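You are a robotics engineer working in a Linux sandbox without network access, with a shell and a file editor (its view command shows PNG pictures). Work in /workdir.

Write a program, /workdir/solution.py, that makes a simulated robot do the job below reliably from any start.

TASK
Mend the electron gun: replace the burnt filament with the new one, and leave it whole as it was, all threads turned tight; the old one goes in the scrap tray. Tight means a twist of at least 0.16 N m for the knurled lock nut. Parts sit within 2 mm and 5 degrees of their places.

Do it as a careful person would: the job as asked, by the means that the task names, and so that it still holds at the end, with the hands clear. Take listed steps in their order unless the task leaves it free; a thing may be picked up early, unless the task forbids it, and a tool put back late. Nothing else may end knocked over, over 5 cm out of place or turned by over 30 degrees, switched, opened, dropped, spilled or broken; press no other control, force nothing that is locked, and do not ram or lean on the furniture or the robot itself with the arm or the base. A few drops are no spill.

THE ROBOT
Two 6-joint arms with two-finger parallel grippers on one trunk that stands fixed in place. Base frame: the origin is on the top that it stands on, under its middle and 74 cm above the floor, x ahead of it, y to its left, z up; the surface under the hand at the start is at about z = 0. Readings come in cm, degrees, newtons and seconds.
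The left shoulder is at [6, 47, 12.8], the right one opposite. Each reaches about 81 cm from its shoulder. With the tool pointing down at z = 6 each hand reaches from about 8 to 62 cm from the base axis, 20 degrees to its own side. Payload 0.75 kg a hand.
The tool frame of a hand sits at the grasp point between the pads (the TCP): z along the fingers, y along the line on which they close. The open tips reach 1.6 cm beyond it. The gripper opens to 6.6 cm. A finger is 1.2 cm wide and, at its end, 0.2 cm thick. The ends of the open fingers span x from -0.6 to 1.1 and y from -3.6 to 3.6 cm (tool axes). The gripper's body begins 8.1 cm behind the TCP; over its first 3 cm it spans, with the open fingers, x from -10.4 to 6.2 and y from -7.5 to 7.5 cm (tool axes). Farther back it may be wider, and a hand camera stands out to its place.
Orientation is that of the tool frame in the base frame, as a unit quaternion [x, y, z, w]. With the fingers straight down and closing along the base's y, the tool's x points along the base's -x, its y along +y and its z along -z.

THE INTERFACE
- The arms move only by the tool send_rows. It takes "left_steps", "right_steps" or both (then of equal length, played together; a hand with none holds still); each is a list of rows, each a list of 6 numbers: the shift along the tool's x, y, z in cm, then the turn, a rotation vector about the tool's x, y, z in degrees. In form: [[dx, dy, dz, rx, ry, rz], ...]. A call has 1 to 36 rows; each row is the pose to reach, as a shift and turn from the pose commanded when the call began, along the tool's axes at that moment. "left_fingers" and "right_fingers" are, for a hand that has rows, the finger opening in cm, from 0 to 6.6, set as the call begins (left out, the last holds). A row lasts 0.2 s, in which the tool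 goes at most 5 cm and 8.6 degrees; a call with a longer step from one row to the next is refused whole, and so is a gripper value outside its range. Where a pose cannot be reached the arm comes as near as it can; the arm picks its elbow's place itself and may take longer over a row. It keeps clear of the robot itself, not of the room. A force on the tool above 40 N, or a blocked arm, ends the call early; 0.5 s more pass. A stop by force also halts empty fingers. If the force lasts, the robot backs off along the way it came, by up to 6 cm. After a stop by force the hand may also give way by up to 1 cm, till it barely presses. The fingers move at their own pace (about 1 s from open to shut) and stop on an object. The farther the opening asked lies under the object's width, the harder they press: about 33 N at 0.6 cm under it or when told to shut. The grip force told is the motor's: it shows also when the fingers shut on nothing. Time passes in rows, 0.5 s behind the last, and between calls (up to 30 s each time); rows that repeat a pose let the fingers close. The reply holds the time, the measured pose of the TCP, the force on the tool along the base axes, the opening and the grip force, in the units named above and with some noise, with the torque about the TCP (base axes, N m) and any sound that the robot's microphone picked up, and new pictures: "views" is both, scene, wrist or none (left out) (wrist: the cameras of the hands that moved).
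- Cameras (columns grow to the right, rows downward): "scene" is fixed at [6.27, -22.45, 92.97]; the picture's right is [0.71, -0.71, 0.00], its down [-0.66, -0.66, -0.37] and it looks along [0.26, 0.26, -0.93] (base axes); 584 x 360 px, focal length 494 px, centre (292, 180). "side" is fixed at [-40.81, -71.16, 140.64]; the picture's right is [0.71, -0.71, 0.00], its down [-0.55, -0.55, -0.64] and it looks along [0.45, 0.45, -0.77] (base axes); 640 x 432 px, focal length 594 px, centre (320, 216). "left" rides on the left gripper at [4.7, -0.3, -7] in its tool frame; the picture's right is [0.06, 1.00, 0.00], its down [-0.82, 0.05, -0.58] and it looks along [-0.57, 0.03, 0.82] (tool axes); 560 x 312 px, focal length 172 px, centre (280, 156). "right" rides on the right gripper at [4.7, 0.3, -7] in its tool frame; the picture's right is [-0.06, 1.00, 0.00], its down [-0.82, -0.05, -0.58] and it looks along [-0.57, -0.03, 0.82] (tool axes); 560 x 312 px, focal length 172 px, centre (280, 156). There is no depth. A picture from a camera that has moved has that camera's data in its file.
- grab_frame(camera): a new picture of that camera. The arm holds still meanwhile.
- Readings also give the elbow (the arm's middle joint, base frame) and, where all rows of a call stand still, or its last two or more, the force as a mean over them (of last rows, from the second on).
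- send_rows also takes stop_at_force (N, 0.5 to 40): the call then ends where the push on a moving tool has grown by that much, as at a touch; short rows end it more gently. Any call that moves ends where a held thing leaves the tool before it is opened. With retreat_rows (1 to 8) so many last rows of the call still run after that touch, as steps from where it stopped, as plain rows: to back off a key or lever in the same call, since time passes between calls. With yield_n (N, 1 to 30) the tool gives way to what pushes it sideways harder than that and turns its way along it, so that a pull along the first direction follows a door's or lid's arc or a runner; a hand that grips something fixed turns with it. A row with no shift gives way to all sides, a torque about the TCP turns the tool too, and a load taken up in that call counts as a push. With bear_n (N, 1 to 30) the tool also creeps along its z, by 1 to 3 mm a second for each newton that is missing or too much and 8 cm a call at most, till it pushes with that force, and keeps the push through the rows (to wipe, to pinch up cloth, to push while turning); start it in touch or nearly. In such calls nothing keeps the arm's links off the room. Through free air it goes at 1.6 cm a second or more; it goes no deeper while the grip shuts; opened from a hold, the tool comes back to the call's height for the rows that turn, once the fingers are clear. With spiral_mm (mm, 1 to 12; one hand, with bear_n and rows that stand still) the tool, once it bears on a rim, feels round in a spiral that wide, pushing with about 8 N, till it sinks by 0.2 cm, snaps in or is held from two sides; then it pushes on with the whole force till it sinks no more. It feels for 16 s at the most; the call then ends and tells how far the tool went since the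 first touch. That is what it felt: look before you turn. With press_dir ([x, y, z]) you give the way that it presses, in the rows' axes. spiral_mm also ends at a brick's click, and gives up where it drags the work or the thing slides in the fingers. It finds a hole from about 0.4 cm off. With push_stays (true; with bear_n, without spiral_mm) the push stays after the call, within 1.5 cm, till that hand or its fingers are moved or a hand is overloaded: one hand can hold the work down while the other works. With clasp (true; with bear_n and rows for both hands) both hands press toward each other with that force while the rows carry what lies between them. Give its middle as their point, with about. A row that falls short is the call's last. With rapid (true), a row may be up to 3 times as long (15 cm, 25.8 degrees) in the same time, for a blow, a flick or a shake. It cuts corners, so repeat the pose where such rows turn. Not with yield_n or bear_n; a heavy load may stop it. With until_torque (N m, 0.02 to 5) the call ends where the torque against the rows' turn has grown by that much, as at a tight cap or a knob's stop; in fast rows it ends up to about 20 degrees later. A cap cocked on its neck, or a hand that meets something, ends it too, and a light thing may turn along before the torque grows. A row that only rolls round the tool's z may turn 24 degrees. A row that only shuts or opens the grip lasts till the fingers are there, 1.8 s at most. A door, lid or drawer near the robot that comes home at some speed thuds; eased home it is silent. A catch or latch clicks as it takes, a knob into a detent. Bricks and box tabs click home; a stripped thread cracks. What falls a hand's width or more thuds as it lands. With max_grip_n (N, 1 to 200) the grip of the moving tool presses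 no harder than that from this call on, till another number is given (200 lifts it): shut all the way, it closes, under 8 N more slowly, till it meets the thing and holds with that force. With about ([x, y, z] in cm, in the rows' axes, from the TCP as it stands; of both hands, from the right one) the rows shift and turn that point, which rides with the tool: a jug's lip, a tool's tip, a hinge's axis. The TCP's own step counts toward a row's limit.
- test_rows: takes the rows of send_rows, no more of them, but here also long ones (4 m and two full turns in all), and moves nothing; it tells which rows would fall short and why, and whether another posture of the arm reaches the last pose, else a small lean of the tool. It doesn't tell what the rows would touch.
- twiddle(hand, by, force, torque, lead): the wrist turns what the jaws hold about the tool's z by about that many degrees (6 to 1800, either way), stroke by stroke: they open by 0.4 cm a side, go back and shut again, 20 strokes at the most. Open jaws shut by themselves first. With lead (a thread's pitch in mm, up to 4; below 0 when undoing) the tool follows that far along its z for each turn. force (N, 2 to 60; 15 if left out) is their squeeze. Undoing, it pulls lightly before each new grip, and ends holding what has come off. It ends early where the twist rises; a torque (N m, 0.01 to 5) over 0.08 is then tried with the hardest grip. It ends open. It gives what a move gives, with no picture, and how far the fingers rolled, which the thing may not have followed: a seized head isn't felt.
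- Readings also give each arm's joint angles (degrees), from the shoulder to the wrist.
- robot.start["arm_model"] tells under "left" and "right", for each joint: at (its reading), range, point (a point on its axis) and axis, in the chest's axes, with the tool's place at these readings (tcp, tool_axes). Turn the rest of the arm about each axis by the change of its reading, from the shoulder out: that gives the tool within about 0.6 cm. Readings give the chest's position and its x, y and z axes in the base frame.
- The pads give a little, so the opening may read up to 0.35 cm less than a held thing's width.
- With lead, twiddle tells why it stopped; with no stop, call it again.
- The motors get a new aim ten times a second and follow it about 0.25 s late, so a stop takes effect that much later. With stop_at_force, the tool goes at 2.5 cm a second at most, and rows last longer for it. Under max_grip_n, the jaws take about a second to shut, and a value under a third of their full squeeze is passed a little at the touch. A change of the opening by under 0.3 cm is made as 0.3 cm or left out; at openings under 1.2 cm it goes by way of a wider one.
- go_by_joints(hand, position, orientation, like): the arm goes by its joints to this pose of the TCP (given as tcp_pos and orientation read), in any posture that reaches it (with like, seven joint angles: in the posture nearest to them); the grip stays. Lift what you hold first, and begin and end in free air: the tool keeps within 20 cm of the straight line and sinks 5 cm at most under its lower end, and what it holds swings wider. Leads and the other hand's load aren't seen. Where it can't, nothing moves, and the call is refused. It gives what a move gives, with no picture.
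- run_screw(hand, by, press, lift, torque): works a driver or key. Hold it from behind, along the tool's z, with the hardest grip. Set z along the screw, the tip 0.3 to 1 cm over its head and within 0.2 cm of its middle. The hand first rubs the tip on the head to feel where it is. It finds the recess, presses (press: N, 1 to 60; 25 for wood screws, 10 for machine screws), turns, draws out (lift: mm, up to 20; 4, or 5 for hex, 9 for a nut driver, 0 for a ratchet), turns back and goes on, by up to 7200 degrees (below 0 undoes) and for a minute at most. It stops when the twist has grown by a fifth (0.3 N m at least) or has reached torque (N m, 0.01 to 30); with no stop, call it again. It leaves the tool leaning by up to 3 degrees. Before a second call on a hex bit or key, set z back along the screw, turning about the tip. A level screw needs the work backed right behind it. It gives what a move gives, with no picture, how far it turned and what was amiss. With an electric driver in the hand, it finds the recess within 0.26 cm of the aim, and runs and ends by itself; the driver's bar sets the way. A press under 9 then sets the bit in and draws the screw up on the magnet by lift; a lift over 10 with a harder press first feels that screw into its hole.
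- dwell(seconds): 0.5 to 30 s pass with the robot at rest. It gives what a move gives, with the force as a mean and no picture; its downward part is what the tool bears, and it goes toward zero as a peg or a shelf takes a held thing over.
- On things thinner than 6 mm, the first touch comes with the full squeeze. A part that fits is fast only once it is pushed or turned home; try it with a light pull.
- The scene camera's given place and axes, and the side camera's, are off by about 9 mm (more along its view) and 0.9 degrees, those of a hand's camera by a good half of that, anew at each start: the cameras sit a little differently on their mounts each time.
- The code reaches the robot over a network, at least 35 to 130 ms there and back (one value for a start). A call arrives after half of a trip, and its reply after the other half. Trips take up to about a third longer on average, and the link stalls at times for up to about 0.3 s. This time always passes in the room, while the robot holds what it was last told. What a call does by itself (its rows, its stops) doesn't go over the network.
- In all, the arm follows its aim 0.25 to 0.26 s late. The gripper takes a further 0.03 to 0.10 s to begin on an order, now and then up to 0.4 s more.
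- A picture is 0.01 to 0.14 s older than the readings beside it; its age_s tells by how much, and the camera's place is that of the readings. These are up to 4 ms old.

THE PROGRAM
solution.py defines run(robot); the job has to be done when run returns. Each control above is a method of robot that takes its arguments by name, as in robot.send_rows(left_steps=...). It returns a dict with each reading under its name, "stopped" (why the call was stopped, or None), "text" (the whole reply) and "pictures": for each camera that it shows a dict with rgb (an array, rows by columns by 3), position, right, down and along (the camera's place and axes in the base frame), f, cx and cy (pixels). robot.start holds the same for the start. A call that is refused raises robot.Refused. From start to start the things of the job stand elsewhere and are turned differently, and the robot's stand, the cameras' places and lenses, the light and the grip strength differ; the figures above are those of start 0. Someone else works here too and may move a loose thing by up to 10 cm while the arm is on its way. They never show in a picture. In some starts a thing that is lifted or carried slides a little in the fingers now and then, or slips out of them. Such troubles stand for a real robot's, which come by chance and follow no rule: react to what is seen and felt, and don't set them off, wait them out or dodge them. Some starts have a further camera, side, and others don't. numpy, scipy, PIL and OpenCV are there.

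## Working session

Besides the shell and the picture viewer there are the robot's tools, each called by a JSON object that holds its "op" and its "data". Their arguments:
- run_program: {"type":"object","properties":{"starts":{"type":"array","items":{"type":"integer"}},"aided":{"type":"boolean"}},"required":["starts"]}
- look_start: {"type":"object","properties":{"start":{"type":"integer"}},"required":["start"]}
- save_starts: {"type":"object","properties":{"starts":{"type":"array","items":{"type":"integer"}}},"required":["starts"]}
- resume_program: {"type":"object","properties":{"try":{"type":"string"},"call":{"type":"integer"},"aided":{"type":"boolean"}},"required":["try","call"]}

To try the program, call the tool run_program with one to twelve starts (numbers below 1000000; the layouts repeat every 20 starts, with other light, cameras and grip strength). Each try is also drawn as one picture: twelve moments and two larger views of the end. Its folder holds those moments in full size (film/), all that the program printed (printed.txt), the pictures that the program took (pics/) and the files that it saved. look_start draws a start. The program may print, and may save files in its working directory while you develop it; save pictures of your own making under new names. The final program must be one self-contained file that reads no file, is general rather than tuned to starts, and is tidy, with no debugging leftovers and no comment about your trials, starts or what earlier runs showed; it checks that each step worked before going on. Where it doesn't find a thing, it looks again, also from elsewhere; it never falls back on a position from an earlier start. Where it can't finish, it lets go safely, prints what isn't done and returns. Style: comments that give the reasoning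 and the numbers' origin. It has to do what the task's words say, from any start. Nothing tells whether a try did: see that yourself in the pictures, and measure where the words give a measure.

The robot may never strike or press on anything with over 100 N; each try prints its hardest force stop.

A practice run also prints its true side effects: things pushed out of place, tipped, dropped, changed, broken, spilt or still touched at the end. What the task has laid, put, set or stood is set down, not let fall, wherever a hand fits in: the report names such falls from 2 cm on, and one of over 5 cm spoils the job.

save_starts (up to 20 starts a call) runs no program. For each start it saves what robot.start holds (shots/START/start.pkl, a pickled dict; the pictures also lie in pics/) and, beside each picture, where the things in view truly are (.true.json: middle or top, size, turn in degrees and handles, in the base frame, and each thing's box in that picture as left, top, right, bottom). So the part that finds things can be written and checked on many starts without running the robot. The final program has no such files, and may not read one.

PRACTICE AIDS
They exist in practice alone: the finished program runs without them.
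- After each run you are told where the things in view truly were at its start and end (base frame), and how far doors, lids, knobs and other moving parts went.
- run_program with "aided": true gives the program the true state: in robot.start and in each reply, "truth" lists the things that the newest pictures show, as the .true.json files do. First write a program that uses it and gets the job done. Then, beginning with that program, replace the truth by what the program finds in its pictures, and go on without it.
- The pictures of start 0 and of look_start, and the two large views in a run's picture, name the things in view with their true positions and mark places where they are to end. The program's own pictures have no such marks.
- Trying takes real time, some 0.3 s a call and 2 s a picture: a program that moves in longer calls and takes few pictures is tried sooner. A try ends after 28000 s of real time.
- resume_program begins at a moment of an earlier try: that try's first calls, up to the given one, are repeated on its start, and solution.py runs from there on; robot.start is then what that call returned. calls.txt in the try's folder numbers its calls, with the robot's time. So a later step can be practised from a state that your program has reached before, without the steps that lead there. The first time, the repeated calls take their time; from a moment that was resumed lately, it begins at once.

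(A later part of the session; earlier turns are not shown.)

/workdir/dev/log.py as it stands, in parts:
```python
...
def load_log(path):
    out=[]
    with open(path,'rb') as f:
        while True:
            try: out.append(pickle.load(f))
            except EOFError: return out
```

```bash
cd /workdir && cat dev/f_calib.py dev/g_room.py dev/k_run.py dev/y_dbg.py dev/log.py
```

```text
# ------------------------------------------------------------------ the gun as a calibration target

SCREWS = np.array([[-3.8, -5.2], [-3.8, 5.2], [3.8, 5.2], [3.8, -5.2]])   # on the gun's plate
SCREW_Z, SCREW_RADIUS = 1.2, 0.48
CAP_TOP = 10.32


class Survey:
    """Fits the gun's place, the joints' offsets and the cameras' mounts to the plate's screws."""

    # Spread of an arm's unknowns: six joint offsets (degrees), the mount's shift (cm) and turn,
    # and the shoulder's shift.
    SPREAD = np.array([2.0] * 6 + [0.4] * 3 + [0.5] * 3 + [0.5] * 3)

    def __init__(self, xy):
        self.xy, self.yaw = np.array(xy[:2], float), 0.0
        self.sights = []        # (view, which screws, their pixels)
        self.caps = []          # (view, pixel of the middle of the dust cap's upper rim)
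        self.cap = np.zeros(2)  # how far the cap sits off the gun's axis
        self.touches = []       # (arm, joint readings) with the fingertips on the cap

    def screws(self):
        return at(self.xy, 0) + np.c_[SCREWS, [SCREW_Z] * 4] @ turn(UP * self.yaw).T

    def candidates(self, view):
        """The bright spots that are as large as a screw's head, and where they lie."""
        spots = bright_spots(view)
        points = view.on_level(spots[:, :2], SCREW_Z)
        slant = np.abs(view.ray(spots[:, :2])[:, 2]) / (view.ray(spots[:, :2]) @ view.axes[:, 2])
        size = np.sqrt(spots[:, 2] / np.pi / slant) / view.scale(points) / SCREW_RADIUS
        good = (size > 0.75) & (size < 1.45) & (np.linalg.norm(points[:, :2] - self.xy, axis=1) < 13)
        return spots[good, :2], points[good, :2]

    def recognise(self, view):
        """Match the screws in a picture whose camera may still be 2 cm and 6 degrees off."""
        pixels, points = self.candidates(view)
        first, match = not self.sights, None
        for count in (4, 3):
            for spots in itertools.permutations(range(len(points)), count):
                for which in itertools.combinations(range(4), count):
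                    seen, model = points[list(spots)] @ [1, 1j], SCREWS[list(which)] @ [1, 1j]
                    a, b = seen - seen.mean(), model - model.mean()
                    spin = np.vdot(b, a) / np.vdot(b, b)
                    middle = seen.mean() - spin * model.mean()
                    yaw = np.angle(spin, deg=True)
                    # The plate looks the same after half a turn: keep to one of the two.
                    if abs(wrap(yaw - self.yaw)) > (90 if first else 15) or not 0.8 < abs(spin) < 1.25:
                        continue
                    off, miss = abs(middle - self.xy @ [1, 1j]), np.abs(a - spin * b).max()
                    cost = miss + 0.05 * off + 0.3 * (4 - count)
                    if miss < 0.55 and off < 4.5 and (match is None or cost < match[0]):
                        match = cost, np.array(which), pixels[list(spots)], middle, yaw
        if match is None:
            return False
        _, which, pixels, middle, yaw = match
        if first:
            self.xy, self.yaw = np.array([middle.real, middle.imag]), yaw
        self.sights.append((view, which, pixels))
        return True

    def match(self, view, gate):
        """Take the screws that lie within `gate` cm of where they are expected."""
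        pixels, points = self.candidates(view)
        if len(points) == 0:
            return False
        apart = np.linalg.norm(self.screws()[:, None, :2] - points, axis=2)
        which = np.flatnonzero(apart.min(1) < gate)
        if len(which):
            self.sights.append((view, which, pixels[apart.argmin(1)[which]]))
        return len(which) > 0

    def match_cap(self, view):
        """The cap stands at the height of the work, so it pins the fit down where that matters."""
        start = Fit(at(self.xy + self.cap, DUST_CAP.seat))
        if view.shows(start.place(DUST_CAP.points)).mean() > 0.6:
            fit = DUST_CAP.fit([view], start, [0.5, 0.5, 0.1, 0, 0, 0, 0.3], guess=DUST_CAP.slide(view, start, 0.6))
            if fit.support > 0.5:
                self.caps.append((view, view.project(fit.place(UP * DUST_CAP.face))))

    def fit(self):
        """Solve for all unknowns; returns each screw sighting's miss in pixels."""
        arms = list(dict.fromkeys(view.arm for view, _, _ in self.sights))
        views = set(sight[0] for sight in self.sights + self.caps)

        def misses(x):
            self.xy, self.yaw, self.cap = x[:2].copy(), x[2], x[3:5].copy()
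            for arm, own in zip(arms, x[5:].reshape(-1, 15)):
                arm.offset, arm.mount_error, arm.base = np.split(own.copy(), [6, 12])
            for view in views:
                view.update()
            screws, cap = self.screws(), at(self.xy + self.cap, DUST_CAP.seat + DUST_CAP.face)
            out = [(view.project(screws[which]) - pixels).ravel() / 0.2 for view, which, pixels in self.sights]
            out += [(view.project(cap) - pixel) / 0.2 for view, pixel in self.caps]
            for arm, q in self.touches:
                p, R = arm.fk(q + arm.offset)
                out.append([(p[2] + TIP * R[2, 2] - CAP_TOP) / 0.02])
            return np.concatenate(out + [self.cap / 0.08, (x[5:].reshape(-1, 15) / self.SPREAD).ravel()])

        x = np.concatenate([self.xy, [self.yaw], self.cap] + [np.r_[a.offset, a.mount_error, a.base] for a in arms])
        x = least_squares(misses, x, loss="soft_l1", f_scale=2.0, max_nfev=25, ftol=1e-4).x
        count = sum(len(which) for _, which, _ in self.sights)
        return 0.2 * np.linalg.norm(misses(x)[:2 * count].reshape(-1, 2), axis=1)


def find_dust_cap(view):
    """The red cap: a red patch of its size with dark mat round it, unlike those on the leaflet."""
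    grey, found = view.rgb.min(2).astype(np.float32), []
    for pixels in patches(ndimage.binary_opening(colour_mask(view, "red")), 25):
        point = view.on_level(pixels.mean(0), CAP_TOP - 0.6)
        radius = np.sqrt(len(pixels) / np.pi) / view.scale(point)
        if not 1.7 < radius < 3.3 or np.linalg.norm(point[:2]) > 60:
            continue
        ring = view.project(at(point, 0) + 9.5 * circle(48))
        paper = np.mean(view.sample(ring[None], grey)) / view.rgb[pixels[:, 1], pixels[:, 0], 0].mean()
        found.append((paper, *point[:2]))
    return np.array(min(found)[1:]) if found else None



# ------------------------------------------------------------------ the bench

PLATE_TOP, TRAY_FLOOR, TRAY_RIM = 1.0, 0.4, 2.6
GUN_RADIUS = 2.9        # of the ribbed insulator


class Room:
    """Where a hand has room: clear of the gun, of the camera's pole and of the leaflet."""

    CORNER = np.array([-20, -60])   # of a map with cells of 1 cm

    def __init__(self, scene, gun):
        self.gun = gun
        # The parts that lie on the gun, or may, with the heights that they reach.
        self.stack = {part: part.seat + part.height for part in (OLD, COLLAR, GRID_CAP, NUT, DUST_CAP)}
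        # The scene camera errs by up to 2 cm; the gun, whose place is known by now, tells by how much.
        seen = find_dust_cap(scene)
        self.scene_error = at(seen - gun, 0) if seen is not None and self.from_gun(seen) < 5 else np.zeros(3)
        scene.place = scene.place - self.scene_error
        # Paper is what is bright and over 9 cm wide, with its prints (under 200 cm2). So is the bare table.
        paper = cv2.dilate(colour_mask(scene, "bright").astype(np.uint8), np.ones((3, 3)))
        for pixels in patches(paper == 0, 1):
            paper[pixels[:, 1], pixels[:, 0]] = len(pixels) < 200 * scene.scale(at(gun, 0)) ** 2
        cells = np.dstack([*np.indices((110, 120)), np.zeros((110, 120))]) + at(self.CORNER, 0)
        paper = cv2.morphologyEx(scene.sample(scene.project(cells), paper), cv2.MORPH_OPEN, np.ones((9, 9))) > 0
        self.to_paper = ndimage.distance_transform_edt(~paper) - ndimage.distance_transform_edt(paper)

    @property
    def top(self):
        return max([POST_TOP, *self.stack.values()]) + 0.1

    def from_paper(self, points):
        cells = (np.atleast_2d(points)[:, :2] - self.CORNER).T
        return ndimage.map_coordinates(self.to_paper, cells, order=1, mode="nearest")

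    def from_gun(self, points):
        return np.linalg.norm(np.asarray(points)[..., :2] - self.gun, axis=-1)

    def crowding(self, p, R, opening):
        """By how much the hand comes nearer than 1 cm to anything tall (sum of squares)."""
        # The fingers are wedges; the body's outline is rounded off at its corners.
        hand = [(x * (0.6 + 0.12 * h), y * (opening / 2 + 0.2 + 0.37 * h), TIP - h)
                for h in (0, 2, 4, 6) for x in (-1, 1) for y in (-1, 1)]
        hand += [(5.5, y, -6) for y in (-1.5, 1.5)]     # the camera
        hand += [(x, side * y, -8.1) for x, y in ((6.2, 3), (2.5, 7.5), (-4, 7.5), (-10.4, 4)) for side in (-1, 0, 1)]
        points = p + np.array(hand) @ R.T
        z = points[:, 2]
        gaps = [np.maximum(self.from_gun(points) - GUN_RADIUS, z - self.top + 0.5),
                np.linalg.norm(points[:, :2], axis=1) - np.where(z < 4, 5.5, 2.0),
                self.from_paper(points) + 0.3 * z]      # the leaflet leans back by 20 degrees
        return np.sum(np.maximum(1 - np.array(gaps), 0) ** 2)

    def hides(self, xy, eye):
        """The share of a small part at xy that the gun hides from a camera."""
        points = at(xy - self.gun, 1.5) + 1.3 * circle(8)
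        return behind([(GUN_RADIUS, 0, self.top)], points, eye - at(self.gun, 0)).mean()

    def sightings(self, view, part):
        """The places where a patch of the part's colour and size shows, the likeliest first."""
        z, found = part.foot + part.face, []
        mask = colour_mask(view, part.colour)
        if part.colour in ("bright", "brown"):
            mask = ndimage.binary_opening(ndimage.binary_closing(mask), iterations=2)
        for pixels in patches(mask, 15):
            points = view.on_level(pixels, z)[:, :2].astype(np.float32)
            xy, radius = cv2.minEnclosingCircle(points)
            size, roundness = radius / part.radius, cv2.contourArea(cv2.convexHull(points)) / (np.pi * radius ** 2)
            if (0.65 < size < 1.6 and roundness > 0.45 and self.from_paper(xy)[0] > 0
                    and self.from_gun(xy) > GUN_RADIUS + 0.5 and 6 < np.linalg.norm(xy) < 60):
                found.append((abs(np.log(size / 1.05)) + 1 - roundness, xy))
        return [np.array(xy) for _, xy in sorted(found)]


def clutter(views, points):
    """The share of the points at which no picture shows bare mat (of those that show at all)."""
    shown, bare = np.zeros((2, len(points)), bool)
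    for view in views:
        high, low = view.smooth.max(2), view.smooth.min(2)
        thing = (colour_mask(view, "bright") | (high - low > 0.25 * high + 12)).astype(np.uint8)
        shows = view.shows(points)
        shown |= shows
        bare |= shows & (view.sample(view.project(points)[None], thing)[0] == 0)
    return np.sum(shown & ~bare) / max(shown.sum(), 1)


def find_tray(view):
    """The middle of the yellow tray (12 by 8.5 cm), or of as much of it as shows."""
    found = []
    for pixels in patches(ndimage.binary_closing(colour_mask(view, "brass"), iterations=2), 150):
        xy, sides, _ = cv2.minAreaRect(view.on_level(pixels, TRAY_RIM - 0.5)[:, :2].astype(np.float32))
        misfit = abs(max(sides) - 12) + abs(min(sides) - 8.5)
        if misfit < 7 and max(sides) > 7.5 and np.linalg.norm(xy) < 65:
            found.append((misfit, *xy))
    return np.array(min(found)[1:]) if found else None


def locate(part, views, xy, floors, reach):
    """The part's pose within `reach` cm of xy, on one of the floors.

    A white disc's outline hardly tells its tilt, so the poses in which it can rest come first:
    upright or, for a filament, fallen onto its rim. Any other has to fit clearly better.
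    """
    rests = [(np.eye(3), part.foot)]
    if part.foot:
        fallen = turn([FALLEN, 0, 0])
        rests += [(turn(UP * yaw) @ fallen, part.radius * fallen[2, 1]) for yaw in range(0, 360, 30)]
    fits = []
    for floor, (R, height) in itertools.product(floors, rests):
        start = Fit(at(xy - part.face * R[:2, 2], floor + height), R)
        upright, slid = start.tilt < 1, part.slide(views[-1], start, reach)
        for fit in (slid, start) if upright else (slid,):
            fit = part.plain.fit(views, fit, [0.5, 0.5, 0.2, 0, 0, 15, 0.3])
            if part.foot:
                fit = part.spin(views, fit) if upright else fit
                fit = part.fit(views, fit, [0.2, 0.2, 0.1, 0, 0, 10, 0.2])
            fits.append(fit)
    fits.sort(key=lambda fit: -fit.support)
    free = best(part.fit(views, fit, [0.5, 0.5, 0.5, 12, 12, 10, 0.2]) for fit in fits[:4])
    locate.log = [(round(f.tilt), round(f.support, 2)) for f in fits[:4] + [free]]  #D
    return free if free.support > fits[0].support + 0.15 else fits[0]


def has_colour(part, views, fit):
    ring = fit.place(circle(24) * 0.85 * part.radius + UP * part.face)
    shares = [view.sample(view.project(ring)[None], colour_mask(view, part.colour).astype(np.uint8)).mean()
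              for view in views]
    return max(shares) > 0.4


def run(robot):
    robot = Logged(robot)  #D
    job = Job(robot)
    # The gun comes apart from the top down, and goes together in the reverse order.
    steps = [("measure the gun's place", job.calibrate)]
    steps += [(f"take off the {part.name}", job.remove, part) for part in (DUST_CAP, NUT, GRID_CAP, COLLAR)]
    steps += [("put the burnt filament in the scrap tray", job.discard)]
    steps += [(f"fit the {part.name}", job.mount, part, under) for part, under in (
        (NEW, POST), (COLLAR, NEW), (GRID_CAP, COLLAR), (NUT, GRID_CAP), (DUST_CAP, GRID_CAP))]
    for count, (_, step, *arguments) in enumerate(steps):
        try:
            note('==', steps[count][0])  #D
            job.persist(step, *arguments)
        except Trouble as trouble:
            job.withdraw(trouble)
            print(f"Stopped, as {trouble}. Not done: {'; '.join(name for name, *_ in steps[count:])}.")
            return
    job.withdraw(None)
    job.scene()  #D
    print("The gun is mended.")

ROBOT=[None]; _old_init=Job.__init__
def _init(s,robot): ROBOT[0]=robot; ROBOT.append(s); _old_init(s,robot)
Job.__init__=_init
def _f(a):
    if isinstance(a,(float,np.floating)): return '%.2f'%a
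    if isinstance(a,np.ndarray): return '['+' '.join('%.2f'%v for v in a.ravel())+']'
    return str(a)
_NF=open('notes.txt','w')
def note(*a):
    print('%d:'%ROBOT[0].n,*map(_f,a),file=_NF,flush=True)
    if a[0]=='calib':
        j=ROBOT[1]; pickle.dump(dict(xy=j.survey.xy,yaw=j.survey.yaw,arms={A.side:(A.offset,A.mount_error,A.base) for A in(j.left,j.right)}),open('state.pkl','wb'))
def trail(arm,z): return ' '.join('%.2f/%.2f/%.1f'%(a-z,b,c) for a,b,c in arm.log)
def tag(t): ROBOT[0].tag=t
def T(job,part):
    out=['%s %s y%s t%s;'%(t['name'].split()[-1],t['centre'],t.get('yaw'),t.get('tilt')) for t in ROBOT[0].truth.values() if t['name'].split()[-1] in('cap','nut','collar','spacer','filament') and abs(t['centre'][2])>4]
    if out: note('  T',*out)

def _snap():
    if len(ROBOT)<2 or not hasattr(ROBOT[1],'resting'): return None
    j=ROBOT[1]; d={k:v for k,v in j.__dict__.items() if k not in('robot','survey')}
    import io; b=io.BytesIO(); P=pickle.Pickler(b)
    def pid(o):
        if isinstance(o,Part): return ('part',o.name)
        if isinstance(o,Logged): return ('robot',)
        if isinstance(o,(Arm,Room,Fit)): return None
    names={id(v):k for k,v in globals().items() if isinstance(v,Shape)}
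    def enc(o):
        if id(o) in names: return ('$g',names[id(o)])
        if isinstance(o,Arm): return ('$a',o.side)
        if isinstance(o,Fit): return ('$f',o.__dict__)
        if isinstance(o,Room): return ('$r',{k:(v.astype('f2') if k=='to_paper' else enc(v)) for k,v in o.__dict__.items()})
        if isinstance(o,dict): return ('$d',[(enc(k),enc(v)) for k,v in o.items()])
        if isinstance(o,(list,set,tuple)): return ('$'+type(o).__name__,[enc(v) for v in o])
        return ('$',o)
    return dict(job=enc(d),arms={A.side:{k:v for k,v in A.__dict__.items() if k not in('robot','reply')} for A in(j.left,j.right)},sv=j.survey and (j.survey.xy,j.survey.yaw))
Logged.snap=staticmethod(_snap)
def resume(robot,run,n,root=None):
    snaps=load_log(f'/workdir/runs/{run}/snap.pkl'); st=[s for k,s in snaps if k==n][0]
    now=robot.start; robot.start=pickle.load(open(f'/workdir/runs/{root or run}/log.pkl','rb'))[2]
    j=Job(robot); robot.n=n
    for A in (j.left,j.right): A.__dict__.update(st['arms'][A.side])
    def dec(o):
        t,v=o
        if t=='$g': return globals()[v]
        if t=='$a': return getattr(j,v)
        if t=='$f': f=Fit.__new__(Fit); f.__dict__.update(v); return f
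        if t=='$r': r=Room.__new__(Room); r.__dict__.update({k:(x.astype(float) if k=='to_paper' else dec(x)) for k,x in v.items()}); return r
        if t=='$d': return {dec(k):dec(x) for k,x in v}
        if t=='$': return v
        return dict(list=list,set=set,tuple=tuple)[t[1:]](dec(x) for x in v)
    j.__dict__.update(dec(st['job'])); j.survey=Survey(st['sv'][0]); j.survey.yaw=st['sv'][1]
    return j
import pickle, time as _time
class Logged:
    def __init__(s, robot):
        s._r=robot; s.start=robot.start; s.Refused=robot.Refused; s.f=open('log.pkl','wb'); s.g=open('snap.pkl','wb'); s.n=0; s.tag=''; s.truth={}
        pickle.dump(('start',{},robot.start,''),s.f); s.f.flush()
    def __getattr__(s,name):
        fn=getattr(s._r,name)
        def call(**kw):
            pickle.dump((s.n,s.snap()),s.g); s.g.flush()
            rep=fn(**kw); s.n+=1
            if name=='grab_frame': s.truth={t['name']:t for t in rep.get('truth',[])}
            pickle.dump((name,kw,rep,s.tag),s.f); s.f.flush()
            return rep
        return call
def load_log(path):
    out=[]
    with open(path,'rb') as f:
        while True:
            try: out.append(pickle.load(f))
            except EOFError: return out
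```

```bash
cd /workdir && sed -n 1,300p dev/h_job.py
```

```text
# ------------------------------------------------------------------ the job

THREAD = 0.4            # the nut's travel on its thread: four turns of 1 mm
SWING = 135             # the wrist turns this far either way; after 270 degrees a new grip centres the hand anew
CAPTURE = 0.07          # a bore finds what it goes over from this far off


def next_offset(caught):
    """Where to aim, relative to the sighted place, after a part has caught at these offsets."""
    spots = 0.025 * (np.indices((29, 29)).reshape(2, -1).T - 14)

    def near(offset, reach):
        return np.exp(-((spots - offset) ** 2).sum(1) / (2 * reach ** 2))

    odds = near(0, 0.1)         # the sighting errs by about 1 mm
    for offset in caught:
        odds = odds * (1 - 0.65 * near(offset, CAPTURE))
    return max(spots, key=lambda spot: odds @ near(spot, CAPTURE))


class Job:
    def __init__(self, robot):
        self.robot = robot
        self.right, self.left = Arm(robot, "right"), Arm(robot, "left")
        self.room = self.survey = None
        self.places = {}        # where each part that is off the gun was last put or seen
        self.held = None        # (arm, part, its pose in the tool's frame)
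        self.resting = set()
        self.drift = np.zeros(2)    # how far the dust cap has ended from where it was aimed

    # -------------------------------------------------------------- getting about

    def holds(self, arm):
        return self.held is not None and self.held[0] is arm

    def rest(self, arm):
        """Send an arm to its own side, out of the other's way and out of the scene camera's."""
        if arm not in self.resting:
            here = arm.pose[0]
            if here[2] < 16:
                arm.move(at(here, 17))
            arm.move([22, -38 * arm.sign, 25], upright(0))
            self.resting.add(arm)

    def use(self, arm):
        self.rest(self.left if arm is self.right else self.right)
        self.resting.discard(arm)

    def travel(self, arm, p, R, fingers=None):
        """Go to a pose: over the gun if the way passes it, over the loose things (4 cm) if it is far."""
        self.use(arm)
        here = arm.pose[0]
        far = np.linalg.norm((p - here)[:2]) > 9
        passes_gun = self.room.from_gun(np.linspace(here, p, 30)).min() < 10
        hanging = TIP
        if self.holds(arm):
            hanging, fingers = self.held[1].grip + self.held[1].foot, None
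        if far or passes_gun:
            level = (self.room.top if passes_gun else 4) + hanging + (1.7 if far else 1.0)
            if here[2] < level - 0.4:
                arm.move(at(here, level))
            if p[2] < level - 0.4:
                arm.move(at(p, level), R, fingers=fingers)
        arm.move(p, R, fingers=fingers)

    def arm_for(self, xy, liked=None):
        """The liked arm if the place is well within its reach, else the nearer one."""
        def distance(arm):
            return np.linalg.norm(xy[:2] - arm.points[1, :2])

        return liked if liked and distance(liked) < 55 else min((self.right, self.left), key=distance)

    def best_yaw(self, arm, p, opening, cost=lambda R: 0.0):
        """The turn of the upright hand at p that has most room, shows most and costs least."""
        options = []
        for yaw in np.arange(-180, 180, 10):
            R = upright(yaw)
            q = arm.solve(p, R, arm.zero)
            if q is not None and abs(q[5]) < 160:
                hidden = self.room.hides(p[:2], p + R @ arm.mount[0])
                options.append((self.room.crowding(p, R, opening) + 3 * hidden + cost(R) + (yaw / 300) ** 2, yaw))
        if not options:
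            raise Trouble(f"the {arm.side} arm cannot reach {np.round(p, 1)}")
        return min(options)[1]

    # -------------------------------------------------------------- calibration

    def find_gun(self):
        xy = find_dust_cap(self.scene())
        if xy is None and "side" in self.robot.start["pictures"]:
            xy = find_dust_cap(View(self.robot.grab_frame(camera="side")["pictures"]["side"]))
        for x, y in itertools.product((25, 15), (-8, 5)):
            if xy is None:
                self.use(self.right)
                self.right.move([x, y, 25], upright(0))
                xy = find_dust_cap(self.right.look())
        if xy is None:
            raise Trouble("the gun was not found")
        return xy

    def calibrate(self):
        """Find the gun, and learn from it where the hands and their cameras truly are."""
        self.room = None
        self.survey = survey = Survey(self.find_gun())
        # Shifts from the gun's foot, and turns about z, y and x. The turns tell the camera's
        # mount from the joints; the first poses stay high, as the arm may still be 2 cm off.
        poses = [((-1, 0, 19), 0, 0, 0), ((-2, 0, 15), 0, 0, 0), ((0, 0, 13.5), 60, 0, 0),
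                 ((0, 0, 13), 125, 0, 0), ((0, 0, 14), 30, 0, -15), ((0, 0, 13), -85, 0, 0),
                 ((-1, 0, 15), 0, 15, 0), ((-3, 0, 14), 0, -15, 0), ((-1, -9, 13), 0, 0, 0),
                 ((-3, -11, 8), 0, 0, 0), ((-3, -10, 15), 0, 0, 0), ((2, 0, 13), 0, 0, 0)]
        for arm in (self.left, self.right):
            self.use(arm)
            arm.offset, arm.mount_error, arm.base = np.zeros(6), np.zeros(6), np.zeros(3)
            seen = 0
            for shift, yaw, pitch, roll in poses:
                R = turn(UP * yaw * arm.sign) @ turn([0, pitch, 0]) @ turn([roll * arm.sign, 0, 0]) @ DOWN
                p = at(survey.xy, 0) + np.multiply(shift, [1, arm.sign, 1])
                if arm.solve(p, R) is None:
                    continue
                arm.move(p, R, fingers=OPEN)
                view = arm.look()
                if survey.match(view, 0.7) if seen >= 3 else survey.recognise(view):
                    seen += 1
                    if seen <= 4:
                        survey.fit()
            if seen < 6 or np.median(survey.fit()) > 0.6:
                raise Trouble(f"the {arm.side} hand's pictures do not fit the gun's plate")
            for view in [sight[0] for sight in survey.sights if sight[0].arm is arm]:
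                survey.match_cap(view)
            survey.fit()
        # A light touch on the dust cap tells the height of the fingertips. It may shift the cap,
        # so it comes after all the pictures. The pictures tell that height to 4 mm.
        touch = at(survey.xy, CAP_TOP + TIP)
        for arm in (self.right, self.left):
            self.use(arm)
            arm.move(touch + UP * 3, upright(0), fingers=2.0)
            for _ in range(3):
                arm.approach(touch, upright(0), above=1.3, tries=1)
                borne = arm.lower(touch[2] - 0.8)
                note('touch', arm.pose[0] - touch, borne, trail(arm, touch[2]))  #D
                if borne and arm.pose[0][2] < touch[2] + 0.5:
                    survey.touches.append((arm, arm.q.copy()))
                    break
            arm.move(touch + UP * 3, fingers=OPEN)
        survey.fit()
        misses = survey.fit()  #D
        for arm in (self.right, self.left):  #D
            note('calib', arm.side, len(survey.sights), len(survey.caps), np.median(misses), misses.max(), survey.xy, survey.cap, survey.yaw, arm.offset, arm.mount_error, arm.base)  #D
        self.room = Room(self.scene(), survey.xy)

    # -------------------------------------------------------------- looking

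    def scene(self):
        for arm in (self.right, self.left):
            self.rest(arm)
        tag('scene')  #D
        view = View(self.robot.grab_frame(camera="scene")["pictures"]["scene"])
        if self.room:
            view.place -= self.room.scene_error
        return view

    def look(self, arm):
        view = arm.look()
        solids = [(GUN_RADIUS, PLATE_TOP, NUT.seat - 0.2), (2.1, PLATE_TOP, POST_TOP - 0.05)]
        if GRID_CAP in self.room.stack:
            solids.append((GRID_CAP.radius - 0.15, GRID_CAP.seat, GRID_CAP.seat + GRID_CAP.face - 0.1))
        view.blocks.append((Fit(at(self.room.gun, 0)), solids))
        return view

    def on_gun(self, part, arm):
        """Look at the gun's top; the part's pose if it lies there, straight or not."""
        views, above = [], self.room.top + TIP + 1.0
        poses = [(-0.5, above, 0), (4.0, above, 0)]
        if part.foot:
            # The white disc shows against the white post only from low down, where it stands out over its rim.
            poses.insert(0, (-7.5, POST_TOP, 60 * arm.sign))
        for ahead, z, yaw in poses:
            R = upright(yaw)
            p = at(self.room.gun, z) - ahead * R[:, 0]
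            if ahead < 0 or arm.solve(p + UP, R) is not None:
                self.travel(arm, p, R, OPEN)
                tag('gun ' + part.name)  #D
                views.append(self.look(arm))
        fit = locate(part, views, self.room.gun, np.array([0, 0.6]) + part.seat - part.foot, 0.6)
        note('on gun?', part.name, fit.p - at(self.room.gun, part.seat), fit.tilt, fit.yaw, fit.support, has_colour(part, views, fit), locate.log)  #D
        if fit.support < 0.4 or not has_colour(part, views, fit):
            return None
        self.room.stack[part] = fit.place(part.points)[:, 2].max()
        self.places.pop(part, None)
        return fit

    def examine(self, arm, part, xy):
        """Look closely at a place; the part's pose and the pictures if it lies there."""
        R = upright(self.best_yaw(arm, at(xy, 6.5), OPEN))
        views = []
        for ahead, aside in ((3, -4), (3, 4), (-0.5, 0)):
            p = at(xy, 6.5) + R @ [-ahead, aside, 0]
            if self.room.from_gun(xy) < 15:
                p[2] = self.room.top + TIP + 1.0
            if arm.solve(p, R) is not None and (aside == 0 or self.room.crowding(p, R, OPEN) < 1):
                self.travel(arm, p, R, OPEN)
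                tag('examine ' + part.name)  #D
                views.append(self.look(arm))
        if not views:
            return None
        # The part may lie off the place; the patch of its colour tells by how much.
        near = [spot for view in views[::-1] for spot in self.room.sightings(view, part)
                if 1 < np.linalg.norm(spot - xy) < 4]
        fit = best(locate(part, views, spot, [0, PLATE_TOP], 1.5) for spot in [xy] + near[:1])
        note('examined', part.name, xy, fit.p, fit.tilt, fit.yaw, fit.support, has_colour(part, views, fit), locate.log)  #D
        return (fit, views) if fit.support > 0.5 and has_colour(part, views, fit) else None

    def vantages(self):
        """Pictures of the whole bench: from the scene camera, then from both hands."""
        yield self.scene()
        for x, y, yaw in ((-6, -7, 0), (5, -14, 60), (-6, 8, 0), (5, 14, -60), (4, -2, 120), (-4, 3, -120)):
            p = at(self.room.gun + [x, y], 20)
            arm = self.arm_for(p)
            self.travel(arm, p, upright(yaw), OPEN)
            tag('vantage')  #D
            yield self.look(arm)

    def candidates(self, part):
        if part in self.places:
            yield self.places.pop(part)
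        for view in self.vantages():
            yield from [xy for xy in self.room.sightings(view, part)
                        if all(np.linalg.norm(xy - other) > 2.5 for other in self.places.values())][:3]

    def find(self, part, liked):
        """Search the bench for a part; gives the arm that is to take it, its pose and its pictures."""
        tried = []
        for xy in self.candidates(part):
            arm = self.arm_for(xy, liked)
            if any(np.linalg.norm(xy - other) < 1.2 for other in tried) or arm.solve(at(xy, 6.5), DOWN, arm.zero) is None:
                continue
            tried.append(xy)
            found = self.examine(arm, part, xy)
            if found:
                self.places[part] = found[0].p[:2]
                self.room.stack.pop(part, None)
                return (arm, *found)
        self.room.stack.setdefault(part, self.room.top)     # the gun is to be looked at again, too
        raise Trouble(f"the {part.name} was not found")

    # -------------------------------------------------------------- taking

    def grasp(self, arm, part, fit, yaw):
        """Shut the fingers on a part, after a last look that it is still there."""
        R, opening = upright(yaw), part.width + 1.4
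        bite = part.face + TIP - part.grip      # how far the fingertips pass the part's face
        self.travel(arm, part.grip_point(fit) + UP * (bite + part.height - part.face + 0.8), R, opening)
        tag('pre ' + part.name)  #D
        view = self.look(arm)
        before = fit.p  #D
        fit = best(part.fit([view], fit, [0.5, 0.5, 0.02, 0.5, 0.5, 5 * part.foot, 0.3], guess=guess)
                   for guess in (fit, part.slide(view, fit, 0.7)))
        note('pre', part.name, fit.p - before, fit.yaw, fit.support, 'yaw', yaw)  #D
        if fit.support < 0.4:
            raise Trouble(f"the {part.name} is no longer where it was")
        goal = part.grip_point(fit)
        arm.approach(goal + UP * bite, R, within=0.05, tries=3)
        for _ in range(3):
            if arm.pose[0][2] > goal[2] + 0.15:
                arm.shift(UP * (goal[2] - arm.pose[0][2]))
        miss = arm.pose[0] - goal  #D
        if arm.pose[0][2] > goal[2] + 0.4 or not arm.shut(part.width):
            note('missed', miss, arm.width)  #D
            raise Trouble(f"the fingers missed the {part.name}")
        tag('shut ' + part.name)  #D
        view = self.look(arm)
        # The pads have centred the part between them; its height is still known.
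        aside = (fit.place(UP * part.face / 2) - view.tcp) @ view.tool[:, 1]
        start = Fit(fit.p - aside * view.tool[:, 1], fit.R, fit.swell)
        fit = part.fit([view], start, [0.2, 0.1, 0.02, 0.5, 1.0, 5 * part.foot, 0.3], view.tool)
        self.held = arm, part, fit.within(view.tcp, view.tool)
        note('gripped', part.name, 'miss', miss, 'w', arm.width, 'in hand', self.held[2].p, angles(self.held[2].R @ DOWN), fit.swell, fit.support)  #D

    def lift(self, arm, z):
        """Straight up to a height, slowly enough not to drag along what the part sat on."""
        p, R = arm.pose
        if z > p[2]:
            arm.move(at(p, z), R, step=0.5)

    def check_hold(self, view):
        """Measure anew how the part lies in the fingers, as it may have slid."""
        arm, part, hold = self.held
        before = hold.carried(view.tcp, view.tool)
        fit = part.fit([view], before, [0.2, 0.1, 0.02, 0.3, 0.7, 5 * part.foot, 0.3], view.tool)
        if fit.support < 0.75 * hold.support or np.linalg.norm(fit.p - before.p) > 0.06:
            note('SLID?', (fit.p - before.p) @ view.tool, fit.support, hold.support)  #D
            guesses = [part.slide(view, before.moved(np.r_[0, 0, z, 0, tilt, 0, 0], view.tool), 0.6)
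                       for z in (0, 0.4) for tilt in (0, -10, 10)]
            fit = best(part.fit([view], before, [0.4, 0.1, 0.4, 1, 8, 8 * part.foot, 0.12], view.tool, guess)
                       for guess in guesses)
        view.blocks.append((fit, [(part.radius + 0.35, -0.1, part.height)]))
        hold = fit.within(view.tcp, view.tool)
        note('hold', hold.p, angles(hold.R @ DOWN), hold.swell, hold.support)  #D
```

```bash
cd /workdir && sed -n 300,600p dev/h_job.py
```

```text
        note('hold', hold.p, angles(hold.R @ DOWN), hold.swell, hold.support)  #D
        self.held = arm, part, hold
        return hold

    def take_off(self, arm, part, fit):
        """Lift a part off the gun."""
        if fit.tilt < 8 and abs(fit.p[2] - part.seat) < 0.3:
            fit = Fit(at(fit.p, part.seat), turn(UP * fit.yaw))
        # The nut is taken with the wrist wound up for a whole stroke.
        self.grasp(arm, part, fit, heading(arm.pose[1]) - SWING - arm.wound if part is NUT else 0)
        if part is NUT:
            self.unscrew()
        del self.room.stack[part]
        self.lift(arm, max(self.room.top + part.foot, fit.p[2]) + part.grip + 1.0)

    def fetch(self, part, liked):
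        """Find a part on the bench and lift it."""
        arm, fit, views = self.find(part, liked)
        middle, opening = fit.place(UP * part.face / 2), part.width + 1.4
        prints = np.array([(x, side * (opening / 2 + y), 0) for x in (-0.7, 0, 0.7) for y in (0, 0.6) for side in (-1, 1)])

        def cost(R):
            # A fallen filament is taken along the line that it fell about, leaning to the camera.
            lean = fit.R[:, 2] @ R
            return 6 * clutter(views, middle + prints @ R.T) + 40 * lean[1] ** 2 - lean[0]

        self.grasp(arm, part, fit, self.best_yaw(arm, part.grip_point(fit), opening, cost))
        del self.places[part]
        self.lift(arm, arm.pose[0][2] + 3.5)

    def obtain(self, part, liked):
        """Get a part into a hand, from the gun or from wherever it lies."""
        if self.held is None and part in self.room.stack:
            arm = liked or self.right
            fit = self.on_gun(part, arm)
            if fit is not None:
                self.take_off(arm, part, fit)
        if self.held is None:
            self.fetch(part, liked)

    # -------------------------------------------------------------- setting down

    def release(self):
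        arm, part, _ = self.held
        arm.relax()
        arm.fingers(arm.width + 1.1)
        self.held = None
        self.lift(arm, arm.pose[0][2] - part.grip + part.height + TIP + 1.0)

    def set_down(self, xy, floor, R):
        arm, part, hold = self.held
        R = turn(np.degrees(np.cross(R @ hold.R[:, 2], UP))) @ R    # the part is to stand upright
        p = at(xy, floor + part.foot) - R @ hold.p
        self.travel(arm, p + UP * 3, R)
        arm.approach(p, R, above=1.0, tries=1)
        for _ in range(2):
            borne = arm.lower(p[2] - 0.8)
            note('set', part.name, borne, arm.pose[0] - p, trail(arm, p[2]))  #D
            if arm.pose[0][2] < p[2] + 0.6:
                break
        else:
            raise Trouble(f"something is in the way of the {part.name}")
        self.places[part] = (arm.pose[0] + R @ hold.p)[:2]
        self.release()

    def park(self):
        """Stand the held part on free mat beside the gun."""
        arm, part, _ = self.held
        gun, R = self.room.gun, upright(0)
        spots = [gun + [x, -y * arm.sign] for x in np.arange(-12, 9, 1.5) for y in np.arange(13, 32, 1.5)]
        spots = [xy for xy in spots if self.room.crowding(at(xy, part.grip), R, OPEN) == 0
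                 and all(np.linalg.norm(xy - other) > 7.4 for other in self.places.values())]
        spots.sort(key=lambda xy: np.linalg.norm(xy - gun - [-1, -10 * arm.sign]))
        around = np.vstack([circle(int(6 * r)) * r * [0.8, 1, 1] for r in np.arange(0.5, 5, 0.6)]) + UP
        while spots:
            xy = spots[0]
            self.travel(arm, at(xy + [3, 7 * arm.sign], 14), R)
            tag('park ' + part.name)  #D
            view = self.look(arm)
            self.check_hold(view)
            points = at(xy - [0.5, 0], 0) + around
            note('park', xy, view.shows(points).mean(), clutter([view], points))  #D
            if clutter([view], points) < 0.015:
                return self.set_down(xy, 0, R)
            spots = [other for other in spots if np.linalg.norm(other - xy) > 4]
        raise Trouble(f"there is no free place for the {part.name}")

    def put_on(self, under):
        """Lower the held part into its place; `under` is what it goes onto."""
        arm, part, hold = self.held
        gun, seat = self.room.gun, part.seat + (THREAD if part is NUT else 0)
        clear = self.room.top + part.foot + 1.2
        target = Fit(at(gun, POST_TOP if under is POST else under.seat), turn(UP * (self.survey.yaw + 90)))

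        def sight(yaw):
            # The tool's pose that holds the part upright and turned to yaw, 4 cm past its place.
            R = turn(UP * yaw) @ hold.R.T
            return at(gun, clear) - R @ hold.p - 4 * unit(R[:, 0] * [1, 1, 0]), R

        def strain(yaw):
            p, R = sight(yaw)
            q = arm.solve(p, R)
            if q is None or abs(q[5]) > 166:
                return np.inf
            return abs(wrap(heading(R) - 25 * arm.sign)) / 90 + max(0, 50 - q[2]) / 10

        # A filament's pins fit either way round; the other parts fit at any turn.
        yaw = min(target.yaw, target.yaw + 180, key=strain) if part.foot else -heading(hold.R.T)
        caught = []
        for _ in range(9):
            # One picture shows both the part and its place, so the camera's own error drops out.
            self.travel(arm, *sight(yaw))
            tag('sight ' + part.name)  #D
            view = self.look(arm)
            hold = self.check_hold(view)
            seen = getattr(under, "plain", under).fit([view], target, [0.15, 0.15, 0.02, 0, 0, 1.0, 0.3])
            note('target', seen.p - at(gun, target.p[2]), seen.yaw, seen.support)  #D
            xy = gun - self.drift if part is DUST_CAP else seen.p[:2] if seen.support > 0.55 else gun
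            R, offset = sight(yaw)[1], next_offset(caught)
            p = at(xy + offset, seat) - R @ hold.p
            self.travel(arm, p + UP * (clear - seat), R)
            miss = arm.approach(p + UP * (part.mouth - seat), R, above=max(0.3, self.room.top - 0.4 - part.mouth) + 0.5)
            borne = arm.lower(p[2] - 0.3)
            note('lowered', part.name, 'off', offset, 'miss', miss[:2], arm.tries, borne, arm.pose[0] - p, 'yaw %.0f' % heading(R))  #D
            note('      ', trail(arm, p[2]))  #D
            if arm.pose[0][2] - p[2] < 0.25:
                self.room.stack[part] = seat + part.height
                return
            caught.append(offset + miss[:2])
            self.lift(arm, p[2] + clear - seat)
        self.park()     # taking it anew also measures it anew
        raise Trouble(f"the {part.name} does not go into its place")

    # -------------------------------------------------------------- the nut

    def regrip(self, arm, wound):
        """Take the nut anew with the wrist wound that far. The other joints keep their aims."""
        arm.fingers(OPEN)
        low = NUT.seat + THREAD / 2 + NUT.grip - arm.pose[0][2]
        if abs(low) > 0.3:
            arm.shift(UP * 0.7 * low)
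        arm.roll(wound - arm.wound, 20)
        if not arm.shut(NUT.width):
            raise Dropped("the fingers lost the lock nut")
        note('regrip', arm.pose[0] - at(self.room.gun, 0), arm.width, arm.force)  #D

    def unscrew(self):
        """Turn the held nut to the left till a light pull lifts it."""
        arm = self.held[0]
        arm.relax()
        for stroke in range(10):
            arm.roll(SWING - arm.wound, 7 if stroke == 0 else 12)
            p = arm.pose[0]  #D
            free = arm.tug()
            note('unscrew', stroke, p - at(self.room.gun, 0), arm.log)  #D
            if free:
                return
            self.regrip(arm, -SWING)
        raise Trouble("the lock nut does not come off")

    def tighten(self):
        """Run the held nut down, and turn it tight.

        The wrist's friction shows in the torque, so the twist is what it has beyond that of the
        free run. The twist is over 0.2 N m in the last ten degrees, where the wrist creeps; then
        the nut stops hard. The turn ends at 0.38 N m, well before the fingers slip.
        """
        arm = self.held[0]
        friction, turned, creep, loaded = [0.14], 0.0, 0, 0
        arm.relax()
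        trace = []  #D
        while turned < 3600 * THREAD * 1.7:
            if arm.wound < (-SWING - 25 if creep else -SWING + 5):
                self.regrip(arm, SWING)
                tag('tighten'); self.look(arm); note('  turned', turned); T(self, NUT)  #D
            before = arm.wound
            if creep:
                arm.roll(-0.7, 1)
            elif arm.roll(-min(105, SWING + arm.wound), 3, until_torque=0.18):
                friction.append(arm.torque[2])
            else:
                note('  stop', arm.reply['stopped'][:90])  #D
                creep = 20
            turned += before - arm.wound
            twist = arm.torque[2] - np.median(friction)
            trace.append('%.0f/%.2f' % (turned, twist))  #D
            loaded += twist > 0.18
            creep = max(creep - 1, 4 * (twist > 0.18))
            if twist > 0.38 or loaded > 50:
                note('tight', np.median(friction), *trace)  #D
                return
        note('not tight', np.median(friction), *trace)  #D
        raise Trouble("the lock nut does not get tight")

    # -------------------------------------------------------------- the steps

    def remove(self, part):
        self.obtain(part, self.right)
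        self.park()

    def discard(self):
        """Set the burnt filament down in the scrap tray."""
        xy = next((xy for xy in map(find_tray, self.vantages()) if xy is not None), None)
        if xy is None:
            raise Trouble("the scrap tray was not found")
        self.obtain(OLD, self.arm_for(xy))
        arm = self.held[0]
        for _ in range(5):
            R = upright(self.best_yaw(arm, at(xy, TRAY_FLOOR + PIN + OLD.grip), 4))
            self.travel(arm, at(xy, 15) - R[:, 0] * 1.5, R)
            tag('tray')  #D
            view = self.look(arm)
            before, xy = xy, find_tray(view)
            note('tray', before, xy)  #D
            if xy is None:
                break
            if self.held is None:
                if np.linalg.norm(xy - self.places[OLD]) < 3:
                    return
                raise Trouble("the burnt filament is not in the scrap tray")
            if np.linalg.norm(xy - before) < 2:
                self.check_hold(view)
                self.set_down(xy, TRAY_FLOOR, R)
        raise Trouble("the scrap tray is no longer where it was")

    def mount(self, part, under):
        """Put a part on the gun, and see that it sits right."""
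        self.obtain(part, None if part is NEW else self.right)
        arm = self.held[0]
        self.put_on(under)
        if part is NUT:
            self.tighten()
        self.release()
        fit = self.on_gun(part, arm)
        T(self, part)  #D
        if fit is None or fit.tilt > 5 or abs(fit.p[2] - part.seat) > 0.25:
            raise Trouble(f"the {part.name} does not sit right")
        # The nut centres what is under it, but the dust cap has 3 mm of play. The look errs by 0.6 mm.
        if part is DUST_CAP and self.room.from_gun(fit.p) > 0.13:
            self.drift += 0.6 * np.clip(fit.p[:2] - self.room.gun, -0.2, 0.2)
            raise Trouble("the dust cap sits off the middle")

    def recover(self, trouble):
        """After a failed step: let go of what is lost or fast, and get the hands clear."""
        if self.held:
            arm, part, _ = self.held
            over_gun = self.room.from_gun(arm.pose[0]) < 5
            if isinstance(trouble, Dropped):
                self.held, self.places[part] = None, arm.pose[0][:2]
                if over_gun:
                    self.room.stack.setdefault(part, self.room.top + part.height + part.foot)
            elif over_gun and part is NUT and not arm.tug():
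                self.room.stack.setdefault(part, NUT.seat + THREAD + NUT.height)
                self.release()
        for arm in (self.right, self.left):
            if arm not in self.resting:
                if not self.holds(arm):
                    arm.fingers(max(arm.width + 1.1, 4.0))
                self.lift(arm, 14)

    def persist(self, step, *arguments):
        """Try a step up to six times. Each try begins with a look, so it copes with moved things."""
        failure = None
        for _ in range(6):
            try:
                if failure:
                    self.recover(failure)
                return step(*arguments)
            except Trouble as trouble:
                print(f"Hitch: {trouble}.")
                note('HITCH', trouble)  #D
                failure = trouble
        raise failure

    def withdraw(self, trouble):
        """Stand what is held on the mat, and take the hands away."""
        for step in (lambda: self.recover(trouble), lambda: self.held and self.park(),
                     lambda: self.rest(self.right), lambda: self.rest(self.left)):
            try:
                step()
            except Trouble as more:
                print(f"Hitch: {more}.")
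```

```bash
cd /workdir && cat /tmp/xt.py && cat /tmp/e7.py && grep -h RESULT runs/034_start{0,2,7}/notes.txt | cut -c1-260
```

```text
def tools(robot,j,arm):
    def nut():
        r=robot.grab_frame(camera=arm.side); return [(t['centre'][2],t['yaw'],t.get('tilt')) for t in r['truth'] if t['name']=='knurled lock nut'][0]
    def regrip(w):
        arm.fingers(OPEN)
        low = NUT.seat + THREAD / 2 + NUT.grip - arm.pose[0][2]
        if abs(low) > 0.3: arm.shift(UP * 0.7 * low)
        arm.roll(w - arm.wound, 20); arm.shut(NUT.width)
    def spin(total,step=12,**o):
        done=0; s=np.sign(total)
        while abs(total)-done>2:
            if s*arm.wound>SWING-5: regrip(-s*SWING)
            b=arm.wound; ok=arm.roll(s*min(abs(total)-done,SWING-s*b,step*35),step,**o); done+=abs(arm.wound-b)
            if not ok: return done,True
        return done,False
    def down(more=180):
        arm.relax(); t0=nut(); a=spin(-1380)[0]; b,stop=spin(-more,3,until_torque=0.18)
        note('DOWN',t0,a+b,stop,nut()); T(j,NUT)
    return nut,regrip,spin,down
def run(robot):
    robot=Logged(robot); robot.f=open('/dev/null','wb'); robot.g=robot.f; robot.snap=lambda:None
    j=Job(robot); arm=j.right; nut,regrip,spin,down=tools(robot,j,arm); P=j.persist
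    rng=np.random.default_rng(int(abs(robot.start['right_tcp_pos'][0])*1e4+abs(robot.start['left_tcp_pos'][1])*100))
    def where():
        r=robot.grab_frame(camera='right'); g=np.round(j.room.gun*2)/2
        return ' '.join('%s(%.0f,%.0f,%.1f)%.0f'%(t['name'].split()[-1][:3],10*(t['centre'][0]-g[0]),10*(t['centre'][1]-g[1]),t['centre'][2],t['yaw']) for t in r['truth'] if t['name'].split()[-1] in('cap','collar','spacer') and t['centre'][2]>6)
    def cycle(label,clamp=False):
        P(j.obtain,NUT,arm); j.put_on(GRID_CAP); b=where(); arm.relax()
        s=spin(-1380)[0]; t,stop=spin(-130,3,until_torque=0.18)
        note('RESULT','R1' if stop else 'R2',label,'|',b)
        if clamp and not stop:
            spin(-260,3,until_torque=0.18); arm.roll(-15,1); note('RESULT  clamped',arm.torque[2])
        j.unscrew(); j.lift(arm,13); j.room.stack.pop(NUT); j.park()
        return stop
    def grip():
        fit=j.on_gun(GRID_CAP,arm); P(j.grasp,arm,GRID_CAP,Fit(at(fit.p,GRID_CAP.seat)),0)
    def push(n):
        aim=arm.aim
        for k in range(12):
            arm.send([aim+arm.sinking()*(0.3+0.2*k)]*3)
            if arm.force[2]>n: break
        f=arm.force[2]; arm.send([aim]*3); return 'push %.0f'%f
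    def bob(h):
        grip(); p,R=arm.pose; j.lift(arm,p[2]+h); w=where(); arm.move(p-UP*0.1,R,step=0.3); j.release(); return 'bob %.2f %s'%(h,w)
    def twist(by):
        grip(); arm.relax(); arm.roll(by,5); arm.roll(-by*1.3,5); j.release(); return 'twist'
    def press():
        grip(); arm.relax(); s=push(26); j.release(); return s
    def wiggle():
        grip(); p,R=arm.pose
        for d in ((.25,0),(0,.25),(-.25,0),(0,-.25),(0,0)): arm.move(at(j.room.gun+d,p[2]),R,step=0.3)
        j.release(); return 'wiggle'
    def full(off,park,hard):
        P(j.obtain,GRID_CAP,arm)
        if park: j.park(); P(j.obtain,GRID_CAP,arm)
        info=[]
        def low(s,z):
            if Arm0(s,z+1.0): return True
            if off is not None:
                a=rng.uniform(0,7); h=j.held[2].carried(*s.pose).p[:2]; s.shift(at(j.room.gun+off*np.array([np.cos(a),np.sin(a)])-h,0))
            info.append(where()); return Arm0(s,z)
        Arm.lower=low
        try: j.put_on(COLLAR)
        finally: Arm.lower=Arm0
        info.append(where())
        if hard: arm.relax(); info.append(push(22))
        j.release(); j.on_gun(GRID_CAP,arm); info.append(where())
        return 'full off=%s park=%d '%(off,park)+' > '.join(info)
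    Arm0=Arm.lower
    P(j.calibrate); P(j.remove,DUST_CAP); P(j.remove,NUT)
    r1=True; todo=list(rng.permutation(4))
    for k in range(7):
        try:
            if r1 and k==0 and rng.random()<0.4: label=bob(rng.choice([0.12,0.2]))
            elif not r1 and todo and rng.random()<0.5:
                m=todo.pop(); label=[lambda:twist(40),press,wiggle,lambda:'(clamp next)'][m]()
                if m==3: cycle(label,True); label='after clamp'
            else: label=full([None,0,0.25][rng.integers(3)],rng.random()<0.4,rng.random()<0.3)
            r1=cycle(label)
        except Trouble as t:
            note('RESULT ended',t); break
    j.withdraw(None)
292: RESULT R1 bob 0.12 cap(10,-1,8.5)-88 | cap(10,0,8.5)-86
534: RESULT R1 full off=0.25 park=1 cap(9,-1,8.9)-82 > cap(9,0,8.5)-82 > push 17 > cap(9,1,8.5)-81 | cap(10,0,8.5)-80
742: RESULT R2 full off=0 park=0 cap(8,-1,8.9)-79 > cap(8,0,8.5)-79 > push 16 > cap(9,1,8.5)-78 | cap(10,0,8.5)-78
976: RESULT R2 full off=None park=1 cap(9,-2,8.8)-76 > cap(10,-1,8.5)-76 > cap(9,-1,8.5)-76 | cap(10,-1,8.5)-76
1205: RESULT R1 full off=0.25 park=1 cap(9,-2,9.0)-74 > cap(10,-1,8.5)-74 > cap(10,-1,8.5)-74 | cap(10,0,8.5)-75
1440: RESULT R2 full off=0 park=1 cap(9,-1,8.7)-74 > cap(9,0,8.5)-74 > cap(9,0,8.5)-74 | cap(9,0,8.5)-74
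1517: RESULT ended the part left the right hand
321: RESULT R2 bob 0.12 cap(0,6,8.6)-88 | cap(1,5,8.5)-94
514: RESULT R2 full off=0 park=0 cap(0,4,8.9)-93 > cap(1,5,8.5)-93 > cap(1,5,8.5)-94 | cap(0,5,8.5)-92
652: RESULT R1 (clamp next) | cap(0,5,8.5)-90
789: RESULT R1 after clamp | cap(0,5,8.5)-60
1021: RESULT R1 full off=0.25 park=1 cap(0,6,8.9)-61 > cap(0,7,8.5)-61 > cap(0,7,8.5)-61 | cap(0,5,8.5)-61
1235: RESULT R1 full off=0.25 park=0 cap(0,6,8.9)-59 > cap(0,7,8.5)-59 > push 18 > cap(0,7,8.5)-59 | cap(0,5,8.5)-59
1432: RESULT R1 full off=None park=0 cap(-1,4,9.2)-55 > cap(0,4,8.5)-55 > cap(-1,4,8.5)-55 | cap(0,5,8.5)-56
1658: RESULT R1 full off=0 park=0 cap(0,4,8.9)-55 > cap(0,5,8.5)-55 > cap(0,5,8.5)-55 | cap(0,5,8.5)-55
339: RESULT R2 full off=0.25 park=0 cap(4,4,9.0)-83 > cap(4,5,8.5)-83 > cap(5,6,8.5)-83 | cap(5,6,8.5)-81
482: RESULT R2 (clamp next) | cap(5,5,8.5)-30
484: RESULT  clamped 0.49
620: RESULT R2 after clamp | cap(5,5,8.5)-27
833: RESULT R1 full off=0.25 park=0 cap(4,4,9.1)-26 > cap(4,4,8.5)-26 > push 17 > cap(4,5,8.5)-26 | cap(5,5,8.5)-26
1067: RESULT R2 full off=None park=1 cap(3,5,9.1)-24 > cap(3,6,8.5)-24 > cap(4,7,8.5)-24 | cap(5,5,8.5)-24
1226: RESULT R2 twist | cap(5,4,8.5)16
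1402: RESULT R2 push 17 | cap(5,5,8.5)15
1573: RESULT R2 wiggle | cap(6,5,8.5)14
```

```bash
cd /workdir && python3 - <<'E'
import pickle,sys
sys.path.insert(0,'dev')
from log import load_log
L=load_log('runs/026_start11/log.pkl')
for t in L[0][2].get('truth',[]): print(t)
print([k for k in L[0][2].keys()])
print(L[-1][2]['text'][:1500])
E
ls runs/026_start11; cat runs/026_start11/printed.txt | head
```

```text
{'name': 'new filament', 'centre': [15.7, 14.2, 1.5], 'size': [2.6, 2.6, 3.0], 'yaw': 75.0, 'tilt': 0, 'foot_top_z': [0.0, 3.0]}
{'name': 'dust cap', 'centre': [23.0, -0.5, 9.3], 'size': [4.7, 4.7, 2.1], 'yaw': -90.0, 'tilt': 0, 'foot_top_z': [8.2, 10.3]}
{'name': 'knurled lock nut', 'centre': [23.0, -0.5, 7.3], 'size': [5.4, 5.4, 1.8], 'yaw': -90.0, 'tilt': 0, 'foot_top_z': [6.4, 8.2]}
{'name': 'scrap', 'top': [37.0, 20.2, 0.4], 'size': [11.4, 7.9], 'yaw': -67.0}
{'name': 'leaflet', 'centre': [55.5, 1.2, 13.3], 'size': [42.0, 19.3, 26.5], 'yaw': -87.0, 'tilt': 0, 'foot_top_z': [0.0, 26.5]}
{'name': 'filament holder', 'centre': [25.5, 15.1, 0.8], 'size': [9.0, 4.4, 1.6], 'yaw': -88.0, 'tilt': 0, 'foot_top_z': [0.0, 1.6]}
{'name': 'scrap tray', 'centre': [37.0, 20.2, 1.3], 'size': [12.0, 8.5, 2.6], 'yaw': -67.0, 'tilt': 0, 'foot_top_z': [0.0, 2.6]}
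['stopped', 'text', 't', 'left_tcp_pos', 'left_orientation', 'left_force', 'left_ft_torque', 'left_width', 'left_grip_force', 'left_joint angles', 'left_elbow', 'right_tcp_pos', 'right_orientation', 'right_force', 'right_ft_torque', 'right_width', 'right_grip_force', 'right_joint angles', 'right_elbow', 'chest position', 'chest axes', 'truth', 'pictures', 'arm_model']
taken
calls.txt
film
film.png
log.pkl
notes.txt
pics
printed.txt
snap.pkl
solution.py
state.pkl
Hitch: the part left the right hand.
The gun is mended.
```

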